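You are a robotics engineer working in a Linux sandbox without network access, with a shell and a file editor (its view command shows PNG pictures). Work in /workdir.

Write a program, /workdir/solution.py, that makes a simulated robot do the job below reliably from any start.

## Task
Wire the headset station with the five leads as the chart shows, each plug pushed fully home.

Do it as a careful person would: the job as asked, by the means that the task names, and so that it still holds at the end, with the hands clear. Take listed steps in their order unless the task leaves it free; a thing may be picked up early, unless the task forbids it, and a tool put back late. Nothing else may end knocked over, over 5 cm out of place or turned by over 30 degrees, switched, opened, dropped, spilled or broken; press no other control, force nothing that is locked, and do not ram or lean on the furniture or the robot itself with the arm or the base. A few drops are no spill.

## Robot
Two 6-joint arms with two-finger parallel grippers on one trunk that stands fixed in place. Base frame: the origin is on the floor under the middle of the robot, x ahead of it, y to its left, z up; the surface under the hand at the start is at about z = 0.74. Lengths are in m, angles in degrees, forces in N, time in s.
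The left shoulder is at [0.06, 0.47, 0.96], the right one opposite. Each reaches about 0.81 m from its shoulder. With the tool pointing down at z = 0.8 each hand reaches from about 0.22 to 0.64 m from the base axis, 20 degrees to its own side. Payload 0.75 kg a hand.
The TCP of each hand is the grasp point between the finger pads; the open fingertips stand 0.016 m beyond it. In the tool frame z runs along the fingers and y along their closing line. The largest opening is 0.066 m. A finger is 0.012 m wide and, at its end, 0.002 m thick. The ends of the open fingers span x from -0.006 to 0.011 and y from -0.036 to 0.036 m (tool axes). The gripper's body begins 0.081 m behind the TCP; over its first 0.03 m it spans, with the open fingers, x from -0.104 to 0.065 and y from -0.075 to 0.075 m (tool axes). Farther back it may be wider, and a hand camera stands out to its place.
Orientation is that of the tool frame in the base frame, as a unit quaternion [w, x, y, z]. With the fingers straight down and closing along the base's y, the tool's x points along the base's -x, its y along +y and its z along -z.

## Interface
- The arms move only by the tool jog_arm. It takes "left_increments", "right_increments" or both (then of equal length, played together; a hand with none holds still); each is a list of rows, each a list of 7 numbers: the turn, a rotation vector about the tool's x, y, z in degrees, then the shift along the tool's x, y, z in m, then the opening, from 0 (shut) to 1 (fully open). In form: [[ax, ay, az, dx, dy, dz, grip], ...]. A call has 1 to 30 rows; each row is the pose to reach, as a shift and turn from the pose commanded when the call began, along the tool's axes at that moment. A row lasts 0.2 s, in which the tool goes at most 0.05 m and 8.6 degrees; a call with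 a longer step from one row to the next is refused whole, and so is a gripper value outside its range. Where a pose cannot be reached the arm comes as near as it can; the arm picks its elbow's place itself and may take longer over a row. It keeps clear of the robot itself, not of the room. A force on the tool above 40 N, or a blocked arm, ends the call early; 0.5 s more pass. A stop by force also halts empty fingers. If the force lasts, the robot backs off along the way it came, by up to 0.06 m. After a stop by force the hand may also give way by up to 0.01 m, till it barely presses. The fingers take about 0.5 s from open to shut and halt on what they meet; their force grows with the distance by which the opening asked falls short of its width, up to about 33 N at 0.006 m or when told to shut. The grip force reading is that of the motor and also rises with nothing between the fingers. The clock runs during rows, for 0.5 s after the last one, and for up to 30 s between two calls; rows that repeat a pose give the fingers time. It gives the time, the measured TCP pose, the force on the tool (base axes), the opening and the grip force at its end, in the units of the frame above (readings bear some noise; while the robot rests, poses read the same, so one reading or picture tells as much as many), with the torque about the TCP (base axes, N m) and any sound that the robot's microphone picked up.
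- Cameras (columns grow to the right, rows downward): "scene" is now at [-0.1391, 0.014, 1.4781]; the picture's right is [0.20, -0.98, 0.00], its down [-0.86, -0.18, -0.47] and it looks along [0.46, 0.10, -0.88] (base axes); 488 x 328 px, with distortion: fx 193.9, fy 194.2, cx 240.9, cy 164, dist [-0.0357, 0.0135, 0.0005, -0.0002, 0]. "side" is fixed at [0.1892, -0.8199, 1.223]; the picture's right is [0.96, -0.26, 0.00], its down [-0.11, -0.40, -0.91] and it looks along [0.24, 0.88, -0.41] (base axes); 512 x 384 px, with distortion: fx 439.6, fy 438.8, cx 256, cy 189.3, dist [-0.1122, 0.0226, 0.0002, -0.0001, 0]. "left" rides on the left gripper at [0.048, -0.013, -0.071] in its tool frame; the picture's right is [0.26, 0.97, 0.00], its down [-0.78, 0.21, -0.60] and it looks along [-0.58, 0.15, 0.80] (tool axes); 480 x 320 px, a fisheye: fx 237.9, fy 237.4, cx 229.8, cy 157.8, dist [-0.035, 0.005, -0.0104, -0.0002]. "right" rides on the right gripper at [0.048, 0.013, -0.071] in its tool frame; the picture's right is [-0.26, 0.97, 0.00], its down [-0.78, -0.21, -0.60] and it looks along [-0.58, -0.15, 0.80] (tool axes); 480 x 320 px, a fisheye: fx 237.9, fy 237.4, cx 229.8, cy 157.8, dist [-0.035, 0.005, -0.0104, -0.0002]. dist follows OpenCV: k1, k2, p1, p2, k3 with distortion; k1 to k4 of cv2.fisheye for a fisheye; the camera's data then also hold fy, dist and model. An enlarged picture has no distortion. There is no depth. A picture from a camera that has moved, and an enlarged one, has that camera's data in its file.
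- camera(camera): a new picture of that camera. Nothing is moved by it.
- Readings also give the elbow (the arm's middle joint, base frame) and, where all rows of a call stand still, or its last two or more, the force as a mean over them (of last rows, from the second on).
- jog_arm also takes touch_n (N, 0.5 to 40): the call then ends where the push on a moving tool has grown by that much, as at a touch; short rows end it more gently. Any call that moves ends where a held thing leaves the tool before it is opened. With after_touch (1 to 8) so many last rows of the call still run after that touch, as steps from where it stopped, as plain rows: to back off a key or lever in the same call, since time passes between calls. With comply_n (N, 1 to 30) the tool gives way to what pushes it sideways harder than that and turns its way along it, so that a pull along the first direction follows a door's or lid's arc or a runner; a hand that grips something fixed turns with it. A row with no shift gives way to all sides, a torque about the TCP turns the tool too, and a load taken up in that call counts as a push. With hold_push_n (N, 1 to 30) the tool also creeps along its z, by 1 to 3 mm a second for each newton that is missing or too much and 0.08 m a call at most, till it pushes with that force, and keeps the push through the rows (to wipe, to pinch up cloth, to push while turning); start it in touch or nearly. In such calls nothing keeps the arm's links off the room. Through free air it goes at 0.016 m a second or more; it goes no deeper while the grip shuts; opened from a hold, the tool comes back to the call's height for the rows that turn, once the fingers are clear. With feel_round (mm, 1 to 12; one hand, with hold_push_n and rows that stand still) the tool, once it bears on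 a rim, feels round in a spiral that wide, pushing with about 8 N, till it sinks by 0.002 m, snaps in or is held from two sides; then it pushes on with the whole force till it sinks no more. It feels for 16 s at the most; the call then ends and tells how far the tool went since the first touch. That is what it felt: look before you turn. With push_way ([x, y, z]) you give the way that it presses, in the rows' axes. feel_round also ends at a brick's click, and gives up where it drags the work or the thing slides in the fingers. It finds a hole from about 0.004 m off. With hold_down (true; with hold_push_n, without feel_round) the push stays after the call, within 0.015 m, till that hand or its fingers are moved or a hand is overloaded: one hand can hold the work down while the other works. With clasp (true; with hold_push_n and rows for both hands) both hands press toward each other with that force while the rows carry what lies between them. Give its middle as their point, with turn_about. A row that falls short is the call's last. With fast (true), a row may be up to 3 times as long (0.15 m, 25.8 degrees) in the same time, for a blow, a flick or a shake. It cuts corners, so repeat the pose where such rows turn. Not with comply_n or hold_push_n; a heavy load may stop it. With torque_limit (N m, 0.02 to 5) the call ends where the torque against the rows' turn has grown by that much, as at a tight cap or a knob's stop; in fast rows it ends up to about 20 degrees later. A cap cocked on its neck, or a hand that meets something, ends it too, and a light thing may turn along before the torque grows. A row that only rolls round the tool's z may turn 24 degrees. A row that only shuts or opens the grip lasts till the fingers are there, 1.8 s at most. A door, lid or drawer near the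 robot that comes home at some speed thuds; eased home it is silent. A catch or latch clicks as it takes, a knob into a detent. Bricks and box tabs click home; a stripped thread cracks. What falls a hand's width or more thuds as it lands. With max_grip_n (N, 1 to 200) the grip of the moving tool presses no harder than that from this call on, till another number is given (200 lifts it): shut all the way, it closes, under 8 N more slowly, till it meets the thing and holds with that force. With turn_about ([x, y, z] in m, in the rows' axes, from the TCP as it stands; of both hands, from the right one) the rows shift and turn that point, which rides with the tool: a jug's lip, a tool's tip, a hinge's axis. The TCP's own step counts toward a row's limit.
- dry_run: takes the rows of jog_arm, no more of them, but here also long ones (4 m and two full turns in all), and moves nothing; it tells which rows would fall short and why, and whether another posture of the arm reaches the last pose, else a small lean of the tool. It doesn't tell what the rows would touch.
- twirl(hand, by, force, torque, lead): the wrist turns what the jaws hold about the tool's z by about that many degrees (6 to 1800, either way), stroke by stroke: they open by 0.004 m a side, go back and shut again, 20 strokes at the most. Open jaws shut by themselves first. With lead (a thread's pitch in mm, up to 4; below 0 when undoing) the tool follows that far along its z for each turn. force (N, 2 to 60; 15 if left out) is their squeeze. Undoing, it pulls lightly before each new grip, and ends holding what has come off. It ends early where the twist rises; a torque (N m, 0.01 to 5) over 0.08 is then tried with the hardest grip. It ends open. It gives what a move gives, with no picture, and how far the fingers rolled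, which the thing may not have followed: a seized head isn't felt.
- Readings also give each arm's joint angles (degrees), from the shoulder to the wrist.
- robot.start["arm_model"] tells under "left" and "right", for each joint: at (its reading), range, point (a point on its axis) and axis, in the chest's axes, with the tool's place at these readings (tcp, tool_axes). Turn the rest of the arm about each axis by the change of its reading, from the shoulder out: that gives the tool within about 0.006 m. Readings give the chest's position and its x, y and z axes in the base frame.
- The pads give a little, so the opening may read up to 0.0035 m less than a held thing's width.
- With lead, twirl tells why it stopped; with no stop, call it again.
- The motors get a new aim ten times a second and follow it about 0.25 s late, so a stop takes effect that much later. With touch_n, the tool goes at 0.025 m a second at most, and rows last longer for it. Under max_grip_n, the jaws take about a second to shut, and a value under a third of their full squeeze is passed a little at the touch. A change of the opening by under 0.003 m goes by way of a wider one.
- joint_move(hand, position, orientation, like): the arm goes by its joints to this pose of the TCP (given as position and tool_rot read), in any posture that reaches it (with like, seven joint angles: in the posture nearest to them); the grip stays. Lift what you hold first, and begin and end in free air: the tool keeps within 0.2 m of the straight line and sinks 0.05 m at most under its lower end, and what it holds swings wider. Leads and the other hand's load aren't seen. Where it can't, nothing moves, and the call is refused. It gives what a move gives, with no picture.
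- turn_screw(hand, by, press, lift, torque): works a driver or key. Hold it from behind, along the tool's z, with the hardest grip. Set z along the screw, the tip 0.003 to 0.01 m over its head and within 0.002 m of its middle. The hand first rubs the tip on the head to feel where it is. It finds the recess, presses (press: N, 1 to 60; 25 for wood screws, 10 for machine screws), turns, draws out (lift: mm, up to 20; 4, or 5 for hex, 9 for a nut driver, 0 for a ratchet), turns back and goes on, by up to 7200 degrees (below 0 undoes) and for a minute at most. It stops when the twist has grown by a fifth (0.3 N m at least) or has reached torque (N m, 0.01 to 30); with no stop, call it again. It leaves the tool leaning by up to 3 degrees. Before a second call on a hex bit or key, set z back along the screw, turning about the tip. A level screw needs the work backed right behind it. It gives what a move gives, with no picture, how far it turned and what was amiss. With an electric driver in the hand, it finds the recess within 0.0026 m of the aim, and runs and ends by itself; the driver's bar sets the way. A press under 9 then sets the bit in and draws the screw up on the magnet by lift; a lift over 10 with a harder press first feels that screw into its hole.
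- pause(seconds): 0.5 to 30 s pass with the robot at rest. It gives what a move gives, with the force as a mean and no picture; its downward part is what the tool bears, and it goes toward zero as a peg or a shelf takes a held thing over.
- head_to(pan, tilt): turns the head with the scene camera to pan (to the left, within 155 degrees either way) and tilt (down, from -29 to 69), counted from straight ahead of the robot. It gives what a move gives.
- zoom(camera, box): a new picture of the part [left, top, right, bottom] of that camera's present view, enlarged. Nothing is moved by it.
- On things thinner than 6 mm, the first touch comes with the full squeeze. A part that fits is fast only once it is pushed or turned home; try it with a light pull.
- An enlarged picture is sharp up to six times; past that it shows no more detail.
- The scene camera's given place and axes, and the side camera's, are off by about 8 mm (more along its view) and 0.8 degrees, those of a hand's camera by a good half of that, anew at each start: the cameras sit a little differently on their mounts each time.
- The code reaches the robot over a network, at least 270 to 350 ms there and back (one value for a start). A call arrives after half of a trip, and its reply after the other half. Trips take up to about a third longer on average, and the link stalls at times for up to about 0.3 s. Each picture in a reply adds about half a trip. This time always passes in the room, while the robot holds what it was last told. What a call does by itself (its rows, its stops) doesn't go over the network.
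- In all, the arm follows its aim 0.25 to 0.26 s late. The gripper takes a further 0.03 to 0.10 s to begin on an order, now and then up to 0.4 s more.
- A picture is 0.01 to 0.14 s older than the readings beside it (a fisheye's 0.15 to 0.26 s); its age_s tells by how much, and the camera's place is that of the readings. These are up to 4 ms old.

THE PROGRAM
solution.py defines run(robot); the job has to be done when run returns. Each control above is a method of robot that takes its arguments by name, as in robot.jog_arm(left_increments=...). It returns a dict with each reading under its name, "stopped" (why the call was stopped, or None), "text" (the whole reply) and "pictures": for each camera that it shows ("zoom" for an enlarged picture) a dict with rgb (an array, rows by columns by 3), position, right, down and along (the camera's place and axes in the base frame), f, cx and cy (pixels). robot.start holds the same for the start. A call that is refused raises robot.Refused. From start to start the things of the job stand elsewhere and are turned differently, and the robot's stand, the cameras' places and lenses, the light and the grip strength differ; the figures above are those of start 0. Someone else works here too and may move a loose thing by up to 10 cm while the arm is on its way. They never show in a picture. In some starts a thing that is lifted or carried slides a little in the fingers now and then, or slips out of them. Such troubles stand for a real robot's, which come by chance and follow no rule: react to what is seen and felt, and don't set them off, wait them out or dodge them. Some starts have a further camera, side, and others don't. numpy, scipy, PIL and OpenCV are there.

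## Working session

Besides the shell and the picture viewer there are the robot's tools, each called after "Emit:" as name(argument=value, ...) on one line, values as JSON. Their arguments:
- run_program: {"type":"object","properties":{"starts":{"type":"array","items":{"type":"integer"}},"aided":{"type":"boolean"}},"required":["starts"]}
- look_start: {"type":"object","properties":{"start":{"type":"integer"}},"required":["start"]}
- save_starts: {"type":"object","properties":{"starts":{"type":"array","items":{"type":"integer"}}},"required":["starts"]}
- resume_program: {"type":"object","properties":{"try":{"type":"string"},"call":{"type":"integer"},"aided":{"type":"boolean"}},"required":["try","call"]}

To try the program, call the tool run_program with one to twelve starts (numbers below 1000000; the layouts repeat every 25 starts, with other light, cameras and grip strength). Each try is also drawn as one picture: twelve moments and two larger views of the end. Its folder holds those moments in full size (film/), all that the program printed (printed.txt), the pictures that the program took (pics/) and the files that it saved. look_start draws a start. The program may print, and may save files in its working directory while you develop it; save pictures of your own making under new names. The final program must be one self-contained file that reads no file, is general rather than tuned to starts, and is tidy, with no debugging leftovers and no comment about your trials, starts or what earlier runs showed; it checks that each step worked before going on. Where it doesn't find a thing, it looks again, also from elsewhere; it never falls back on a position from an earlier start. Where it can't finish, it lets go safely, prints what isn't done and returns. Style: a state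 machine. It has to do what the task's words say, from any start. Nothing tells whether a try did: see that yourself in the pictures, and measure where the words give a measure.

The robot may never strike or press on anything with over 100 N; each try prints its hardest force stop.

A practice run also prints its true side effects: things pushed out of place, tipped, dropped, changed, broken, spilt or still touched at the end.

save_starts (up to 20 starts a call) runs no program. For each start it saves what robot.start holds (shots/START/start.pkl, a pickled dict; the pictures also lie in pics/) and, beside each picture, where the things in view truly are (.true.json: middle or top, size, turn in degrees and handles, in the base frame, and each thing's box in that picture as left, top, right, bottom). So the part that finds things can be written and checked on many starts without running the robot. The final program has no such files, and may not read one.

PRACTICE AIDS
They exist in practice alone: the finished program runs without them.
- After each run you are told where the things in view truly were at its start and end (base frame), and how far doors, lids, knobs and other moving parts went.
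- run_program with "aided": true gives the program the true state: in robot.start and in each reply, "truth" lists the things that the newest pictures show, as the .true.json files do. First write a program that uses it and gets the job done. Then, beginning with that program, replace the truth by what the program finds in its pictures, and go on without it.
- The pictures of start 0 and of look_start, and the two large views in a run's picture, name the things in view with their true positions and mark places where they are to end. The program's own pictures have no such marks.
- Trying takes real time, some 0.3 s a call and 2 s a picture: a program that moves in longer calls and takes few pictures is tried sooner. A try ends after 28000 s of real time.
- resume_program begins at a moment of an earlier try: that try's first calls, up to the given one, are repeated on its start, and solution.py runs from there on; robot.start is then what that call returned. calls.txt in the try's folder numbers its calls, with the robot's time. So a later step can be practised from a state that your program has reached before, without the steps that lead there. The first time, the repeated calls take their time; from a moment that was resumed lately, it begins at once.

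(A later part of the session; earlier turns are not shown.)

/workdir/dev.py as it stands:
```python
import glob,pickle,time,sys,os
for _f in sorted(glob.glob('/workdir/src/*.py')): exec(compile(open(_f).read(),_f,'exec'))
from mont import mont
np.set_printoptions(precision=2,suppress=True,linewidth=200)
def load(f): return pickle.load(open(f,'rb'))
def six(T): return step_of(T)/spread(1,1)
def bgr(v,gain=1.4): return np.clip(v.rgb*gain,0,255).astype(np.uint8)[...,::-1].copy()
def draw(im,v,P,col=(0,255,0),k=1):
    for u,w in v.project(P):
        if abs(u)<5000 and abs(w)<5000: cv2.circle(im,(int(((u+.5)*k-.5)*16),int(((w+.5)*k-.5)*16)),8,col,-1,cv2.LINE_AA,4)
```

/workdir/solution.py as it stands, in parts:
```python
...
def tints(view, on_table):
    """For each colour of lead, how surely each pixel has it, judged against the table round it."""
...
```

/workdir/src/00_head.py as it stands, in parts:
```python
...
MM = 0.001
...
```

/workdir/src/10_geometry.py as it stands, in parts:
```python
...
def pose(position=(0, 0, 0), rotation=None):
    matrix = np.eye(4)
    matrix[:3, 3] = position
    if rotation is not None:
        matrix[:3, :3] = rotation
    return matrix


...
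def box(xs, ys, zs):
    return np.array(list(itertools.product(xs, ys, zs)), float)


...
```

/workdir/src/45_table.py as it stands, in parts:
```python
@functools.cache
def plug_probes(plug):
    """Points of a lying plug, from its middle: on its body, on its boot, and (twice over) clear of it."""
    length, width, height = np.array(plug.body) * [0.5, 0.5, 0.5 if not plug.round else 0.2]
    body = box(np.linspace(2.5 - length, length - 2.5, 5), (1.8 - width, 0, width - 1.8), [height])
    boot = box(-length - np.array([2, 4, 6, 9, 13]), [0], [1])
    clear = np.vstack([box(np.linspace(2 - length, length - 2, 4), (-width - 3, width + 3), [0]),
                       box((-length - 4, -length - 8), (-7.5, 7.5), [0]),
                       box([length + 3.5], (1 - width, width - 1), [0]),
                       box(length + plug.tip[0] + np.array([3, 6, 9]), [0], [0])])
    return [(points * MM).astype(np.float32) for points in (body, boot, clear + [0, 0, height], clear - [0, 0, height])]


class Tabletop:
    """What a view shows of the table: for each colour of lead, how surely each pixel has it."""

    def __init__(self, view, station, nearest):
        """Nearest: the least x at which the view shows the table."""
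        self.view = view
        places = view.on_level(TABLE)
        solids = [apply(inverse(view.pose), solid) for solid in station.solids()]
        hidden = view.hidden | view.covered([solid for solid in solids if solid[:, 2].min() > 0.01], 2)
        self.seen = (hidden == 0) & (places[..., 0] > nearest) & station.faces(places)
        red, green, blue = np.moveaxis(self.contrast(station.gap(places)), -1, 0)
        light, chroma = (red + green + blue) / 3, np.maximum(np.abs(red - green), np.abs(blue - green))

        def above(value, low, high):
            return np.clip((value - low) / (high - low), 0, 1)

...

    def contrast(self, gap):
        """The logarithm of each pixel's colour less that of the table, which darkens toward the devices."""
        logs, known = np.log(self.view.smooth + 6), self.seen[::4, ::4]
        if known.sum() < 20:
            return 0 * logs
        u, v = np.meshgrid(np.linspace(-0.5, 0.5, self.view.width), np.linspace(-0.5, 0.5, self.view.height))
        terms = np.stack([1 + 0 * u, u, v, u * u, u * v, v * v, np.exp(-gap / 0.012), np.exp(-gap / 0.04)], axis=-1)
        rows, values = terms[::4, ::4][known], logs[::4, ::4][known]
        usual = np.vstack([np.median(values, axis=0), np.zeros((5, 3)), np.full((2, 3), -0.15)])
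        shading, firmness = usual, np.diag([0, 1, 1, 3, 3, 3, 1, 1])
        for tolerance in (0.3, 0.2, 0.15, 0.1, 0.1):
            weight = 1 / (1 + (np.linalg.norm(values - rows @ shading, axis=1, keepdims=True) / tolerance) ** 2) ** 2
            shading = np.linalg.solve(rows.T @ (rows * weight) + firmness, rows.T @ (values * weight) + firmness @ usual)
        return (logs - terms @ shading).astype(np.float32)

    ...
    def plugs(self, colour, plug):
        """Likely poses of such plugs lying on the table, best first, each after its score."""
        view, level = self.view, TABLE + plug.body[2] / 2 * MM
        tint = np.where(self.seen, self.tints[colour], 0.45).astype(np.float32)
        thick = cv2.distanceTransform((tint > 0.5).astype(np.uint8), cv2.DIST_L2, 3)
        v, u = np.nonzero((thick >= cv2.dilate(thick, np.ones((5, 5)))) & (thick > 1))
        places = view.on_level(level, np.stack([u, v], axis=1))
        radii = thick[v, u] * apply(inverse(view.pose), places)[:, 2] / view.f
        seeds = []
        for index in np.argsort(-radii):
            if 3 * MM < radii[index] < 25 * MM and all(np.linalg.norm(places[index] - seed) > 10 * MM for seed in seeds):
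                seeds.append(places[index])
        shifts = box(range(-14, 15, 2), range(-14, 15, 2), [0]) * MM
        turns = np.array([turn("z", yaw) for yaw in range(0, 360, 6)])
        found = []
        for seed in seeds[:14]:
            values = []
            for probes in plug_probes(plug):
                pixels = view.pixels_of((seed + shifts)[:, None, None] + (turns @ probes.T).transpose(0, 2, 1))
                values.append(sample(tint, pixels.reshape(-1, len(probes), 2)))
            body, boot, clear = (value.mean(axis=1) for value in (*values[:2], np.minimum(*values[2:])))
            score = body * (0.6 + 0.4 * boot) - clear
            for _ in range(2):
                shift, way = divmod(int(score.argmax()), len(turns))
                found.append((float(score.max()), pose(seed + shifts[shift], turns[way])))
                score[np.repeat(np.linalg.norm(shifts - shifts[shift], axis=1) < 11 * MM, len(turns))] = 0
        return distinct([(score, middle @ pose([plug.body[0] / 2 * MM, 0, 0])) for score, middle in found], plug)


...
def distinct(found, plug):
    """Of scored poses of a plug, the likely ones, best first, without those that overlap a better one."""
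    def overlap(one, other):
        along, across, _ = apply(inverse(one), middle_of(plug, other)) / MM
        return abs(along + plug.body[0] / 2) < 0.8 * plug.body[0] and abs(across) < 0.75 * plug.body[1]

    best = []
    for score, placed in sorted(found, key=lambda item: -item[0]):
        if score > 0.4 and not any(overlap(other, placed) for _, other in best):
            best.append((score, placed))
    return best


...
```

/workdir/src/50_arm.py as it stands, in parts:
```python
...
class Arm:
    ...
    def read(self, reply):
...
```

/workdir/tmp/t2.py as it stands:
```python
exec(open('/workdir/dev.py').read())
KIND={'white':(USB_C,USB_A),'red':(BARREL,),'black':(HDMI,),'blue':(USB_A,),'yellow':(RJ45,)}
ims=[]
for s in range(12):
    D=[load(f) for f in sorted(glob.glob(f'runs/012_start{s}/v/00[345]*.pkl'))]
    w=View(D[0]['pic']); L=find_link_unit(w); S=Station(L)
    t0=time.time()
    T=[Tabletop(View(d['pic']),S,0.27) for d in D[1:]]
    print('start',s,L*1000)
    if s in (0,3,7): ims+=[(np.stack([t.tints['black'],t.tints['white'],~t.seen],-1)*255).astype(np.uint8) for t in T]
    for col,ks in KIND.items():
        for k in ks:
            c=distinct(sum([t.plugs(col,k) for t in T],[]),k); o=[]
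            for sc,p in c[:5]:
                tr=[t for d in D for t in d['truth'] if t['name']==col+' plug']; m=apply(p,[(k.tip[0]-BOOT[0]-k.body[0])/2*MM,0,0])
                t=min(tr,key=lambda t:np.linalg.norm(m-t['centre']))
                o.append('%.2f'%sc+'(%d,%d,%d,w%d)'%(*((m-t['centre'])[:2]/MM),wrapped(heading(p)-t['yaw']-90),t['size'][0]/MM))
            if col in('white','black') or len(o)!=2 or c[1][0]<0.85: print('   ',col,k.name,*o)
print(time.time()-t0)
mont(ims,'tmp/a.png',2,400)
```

View /workdir/tmp/a.png

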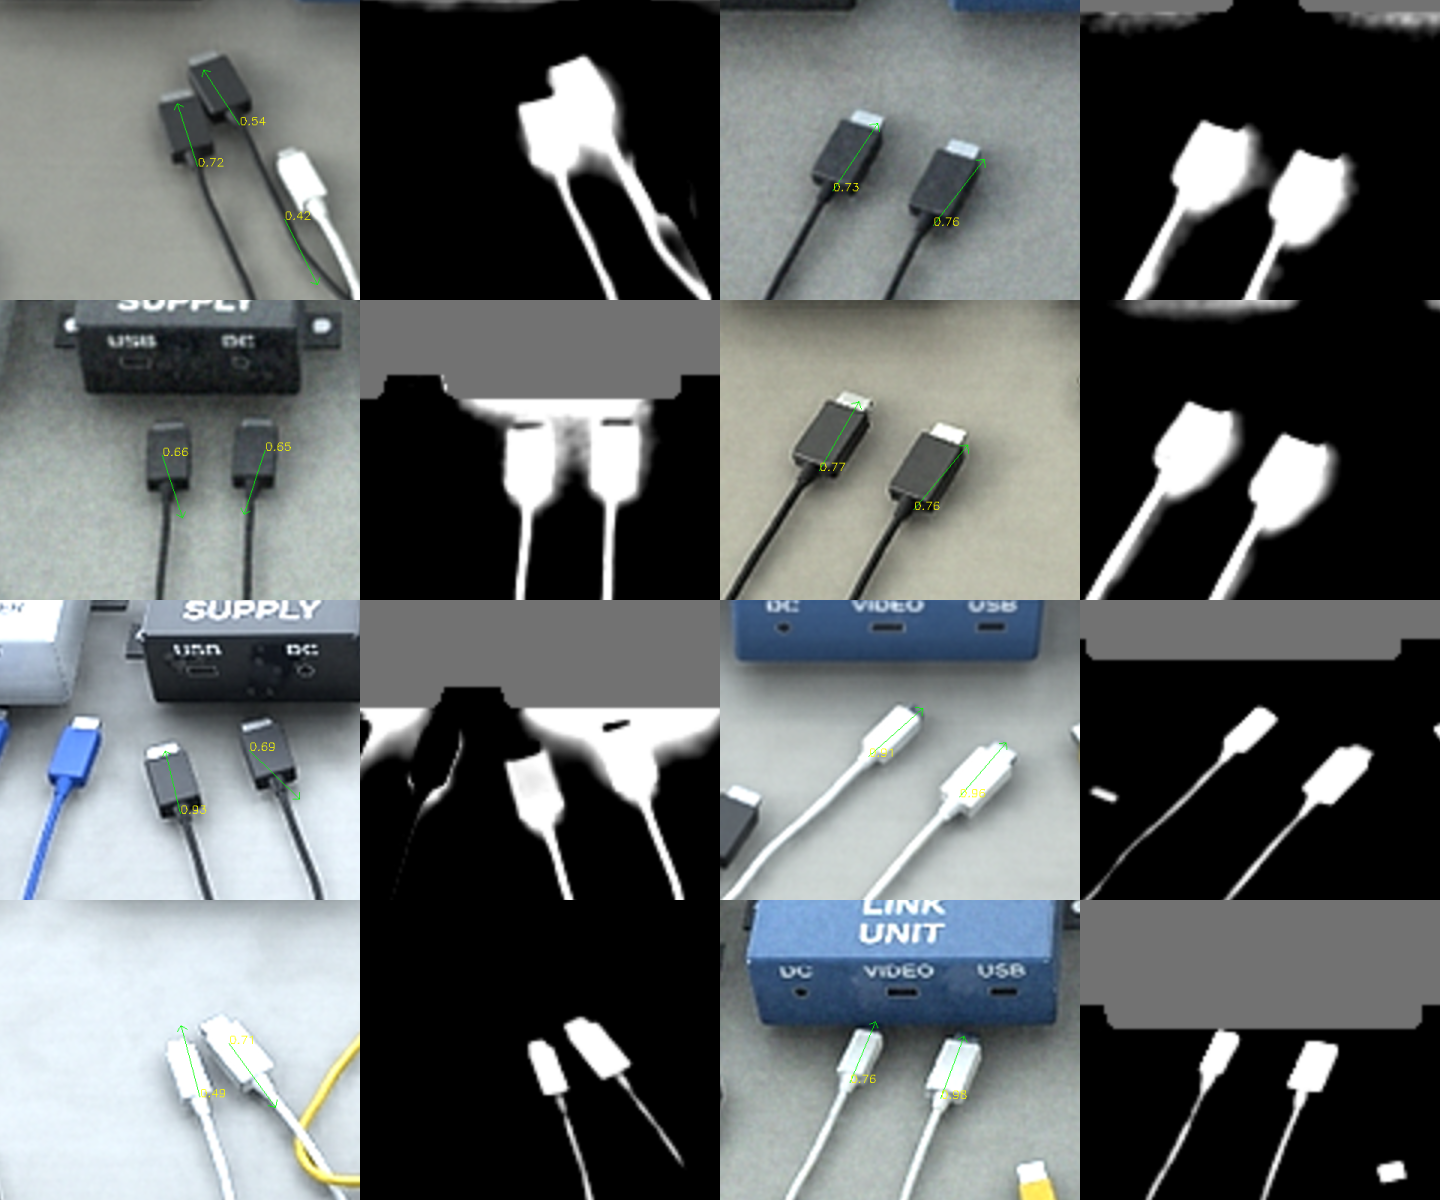

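```bash
cd /workdir; python3 - <<'EOF'
p='/workdir/src/45_table.py'; s=open(p).read()
i=s.index('@functools.cache\ndef plug_probes'); j=s.index('class Tabletop')
s=s[:i]+'''@functools.cache
def plug_probes(plug):
    """Points of a lying plug, from its middle: on its body, along its lead, clear of it, ahead of it."""
    length, width, height = np.array(plug.body) * [0.5, 0.5, 0.5 if not plug.round else 0.2]
    body = box(np.linspace(2.5 - length, length - 2.5, 5), (1.8 - width, 0, width - 1.8), [height])
    lead = box(-length - np.array([3, 6, 10, 14, 19]), (-1.3, 0, 1.3), [1])
    ahead = box(length + plug.tip[0] + np.array([2, 5, 8, 11]), (-1.3, 0, 1.3), [0])
    clear = np.vstack([box(np.linspace(2 - length, length - 2, 4), (-width - 3, width + 3), (-height, height)),
                       box((-length - 4, -length - 8), (-7.5, 7.5), (-height, height)),
                       box([length + 3.5], (1 - width, width - 1), (-height, height))])
    return [(points * MM).astype(np.float32) for points in (body, lead, clear, ahead)]


def plug_score(body, lead, clear, ahead):
    """How well the tints at the probes agree with a plug, from 0 to 1; a row for each pose."""
    level = np.maximum(body.mean(axis=1, keepdims=True), 1.0)

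    def share(values, gain):
        return np.minimum(gain * values / level, 1).mean(axis=1)

    lead, ahead = (values.reshape(len(values), -1, 3).max(axis=2) for values in (lead, ahead))
    clear = clear.reshape(len(clear), -1, 2).min(axis=2)
    return share(body, 1.15) * (0.55 + 0.45 * share(lead, 1.5)) - share(clear, 1) - 0.15 * share(ahead, 1)


'''+s[j:]
i=s.index('        def above(value'); j=s.index('    def contrast(')
s=s[:i]+'''        def above(value, low, high, most=1.0):
            return np.clip((value - low) / (high - low), 0, most)

        self.tints = {"blue": above(blue - red, 0.3, 0.6, 1.5),
                      "red": above(red - green, 0.3, 0.6, 1.5),
                      "yellow": above(green - blue, 0.35, 0.7, 1.5) * above(green - red, -0.6, -0.4),
                      "white": above(light, 0.08, 0.24, 2.5) * above(-chroma, -0.3, -0.15),
                      "black": above(-light, 0.25, 0.55, 4.0) * above(-chroma, -0.4, -0.25)}
        self.anything = (np.max(list(self.tints.values()), axis=0).clip(0, 1) * self.seen).astype(np.float32)

'''+s[j:]
i=s.index("            body, boot, clear = (value.mean"); j=s.index("            for _ in range(2):")
s=s[:i]+"            score = plug_score(*values) + np.tile(0.03 * (turns[:, 0, 0] - 1), len(shifts))\n"+s[j:]
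s=s.replace("if score > 0.4 and","if score > 0.35 and")
open(p,'w').write(s)
EOF
python3 tmp/t2.py
```

```text
start 0 [615.92 -18.69 768.  ]
    white USB-C 1.00(24,-5,-3,w14) 0.93(26,-8,1,w18) 0.66(137,-382,-71,w18) 0.47(-100,-50,-27,w14)
    white USB-A 1.00(23,-8,1,w18) 0.82(27,-4,-3,w14) 0.57(135,-373,-77,w18)
    black HDMI 0.69(-2,4,-10,w21) 0.48(17,-11,2,w21) 0.40(-40,-72,6,w21) 0.39(11,32,-112,w21) 0.38(-127,-116,174,w21)
start 1 [574.65 140.87 768.  ]
    white USB-C 0.94(-8,0,1,w18) 0.83(-8,-2,1,w14)
    white USB-A 0.90(-10,-2,1,w18) 0.59(-8,0,1,w14)
    black HDMI 0.85(-10,-3,1,w21) 0.78(-12,-3,-5,w21) 0.77(-51,337,-155,w21) 0.58(31,-106,115,w21) 0.53(30,143,-29,w21)
    yellow RJ45 0.95(-11,-2,3,w14) 0.94(-11,0,3,w14) 0.70(-140,-50,81,w14)
start 2 [589.09 -50.09 768.  ]
    white USB-C 0.98(2,9,-2,w14) 0.94(4,9,0,w18)
    white USB-A 0.97(2,10,0,w18) 0.68(4,5,-2,w14)
    red barrel 0.98(3,8,1,w12) 0.94(2,10,-1,w12) 0.43(-126,102,169,w12) 0.38(-157,89,119,w12)
    black HDMI 0.85(-3,7,-5,w21) 0.85(0,8,3,w21) 0.62(-14,-92,81,w21) 0.50(114,-9,-101,w21) 0.50(114,41,79,w21)
    yellow RJ45 0.96(-1,9,3,w14) 0.95(0,9,-1,w14) 0.44(-81,-25,11,w14)
start 3 [522.27  91.9  768.  ]
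    white USB-C 0.98(-11,-1,3,w14) 0.94(-11,-1,3,w18)
    white USB-A 0.98(-12,0,-3,w18) 0.66(-11,1,3,w14)
    red barrel 0.99(-13,4,2,w12) 0.98(-13,3,2,w12) 0.50(-39,-1,170,w12)
    black HDMI 0.78(-16,-2,3,w21) 0.78(-12,-4,-2,w21) 0.48(-19,78,3,w21)
    yellow RJ45 0.98(-14,0,-2,w14) 0.98(-15,0,-2,w14) 0.65(-42,3,118,w14)
start 4 [523.85  44.35 768.  ]
    white USB-C 0.99(-10,2,1,w14) 0.97(-11,2,1,w18) 0.59(-92,17,-29,w18) 0.42(25,-241,-83,w18)
    white USB-A 1.00(-13,3,1,w18) 0.73(-14,3,1,w14) 0.47(-94,-29,-23,w14) 0.35(26,-239,-77,w18)
    red barrel 0.99(-13,2,-3,w12) 0.98(-13,2,3,w12) 0.55(-44,-14,171,w12) 0.55(-103,-49,3,w12) 0.55(-41,-12,171,w12)
    black HDMI 0.76(-13,3,2,w21) 0.73(-13,1,2,w21)
    yellow RJ45 0.98(-14,1,-1,w14) 0.97(-13,3,-1,w14) 0.36(-46,-10,167,w14)
start 5 [528.27  46.   768.  ]
    white USB-C 0.99(-5,3,2,w14) 0.92(0,1,-3,w18) 0.39(-58,33,-9,w14) 0.37(-109,64,-9,w14) 0.36(-129,82,27,w14)
    white USB-A 0.99(-4,3,2,w18) 0.77(-9,5,2,w14)
    black HDMI 0.82(-11,0,1,w21) 0.72(-14,0,-5,w21) 0.48(18,82,109,w21) 0.40(18,19,-71,w21) 0.36(2,13,25,w21)
start 6 [590.95  88.51 768.  ]
    white USB-C 0.98(4,-3,-3,w14) 0.97(7,-3,-3,w18)
    white USB-A 0.99(4,-3,-3,w18) 0.66(7,-5,-9,w14)
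    red barrel 0.97(5,-3,2,w12) 0.96(5,-3,2,w12) 0.55(-19,-7,170,w12)
    black HDMI 0.82(3,-5,2,w21) 0.80(1,-6,2,w21)
start 7 [581.19 -75.09 768.  ]
    white USB-C 0.95(-6,-12,0,w14) 0.92(-2,-13,2,w18)
    white USB-A 0.89(-5,-13,-3,w18) 0.66(-2,-11,0,w14)
    black HDMI 0.72(-13,-15,1,w21) 0.70(-9,-15,-3,w21) 0.45(20,-397,-95,w21) 0.45(20,-159,103,w21) 0.44(28,-13,-83,w21)
start 8 [605.15  38.08 768.  ]
    white USB-C 0.97(20,0,2,w18) 0.94(17,-1,2,w14) 0.37(-89,10,44,w18)
    white USB-A 0.94(16,0,2,w18) 0.66(17,-5,-4,w14) 0.36(-82,8,-136,w18)
    black HDMI 0.86(10,-1,1,w21) 0.83(10,0,1,w21) 0.59(149,45,121,w21) 0.55(165,-43,133,w21) 0.53(157,8,-71,w21)
start 9 [536.39  49.56 768.  ]
    white USB-C 0.98(0,8,-2,w14) 0.98(0,7,-2,w18) 0.43(41,-398,-110,w18) 0.36(67,320,64,w14)
    white USB-A 1.00(-1,8,-2,w18) 0.80(-3,8,-2,w14) 0.39(43,-395,-104,w18)
    red barrel 0.99(-4,3,0,w12) 0.99(-4,1,0,w12) 0.56(-26,-8,174,w12) 0.45(-46,-24,0,w12)
    black HDMI 0.75(-5,10,3,w21) 0.71(-4,11,3,w21) 0.48(86,-116,-81,w21) 0.38(96,-89,-69,w21) 0.37(-46,163,-147,w21)
    yellow RJ45 0.99(-6,3,3,w14) 0.96(-4,5,3,w14) 0.49(-29,-4,171,w14)
start 10 [584.08 -21.18 768.  ]
    white USB-C 0.93(-7,-20,135,w14) 0.92(0,-14,-3,w18) 0.38(48,338,135,w14)
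    white USB-A 0.93(-2,-13,3,w18) 0.89(-7,-23,135,w14)
    black HDMI 0.80(-6,-12,-3,w21) 0.79(-8,-10,3,w21) 0.62(-105,46,-63,w21) 0.48(73,21,-63,w21) 0.41(95,-47,117,w21)
    yellow RJ45 0.93(-5,-15,-3,w14) 0.90(-4,-16,-3,w14) 0.36(-138,-66,33,w14)
start 11 [569.92 -25.33 768.  ]
    white USB-C 0.93(-6,-14,1,w14) 0.91(-4,-12,4,w18)
    white USB-A 0.89(-7,-14,4,w18) 0.70(-3,-16,1,w14)
    black HDMI 0.87(-12,-20,-3,w21) 0.66(-19,-21,3,w21) 0.59(5,-34,-105,w21) 0.57(5,-320,87,w21) 0.55(5,-141,63,w21)
2.250713348388672
```

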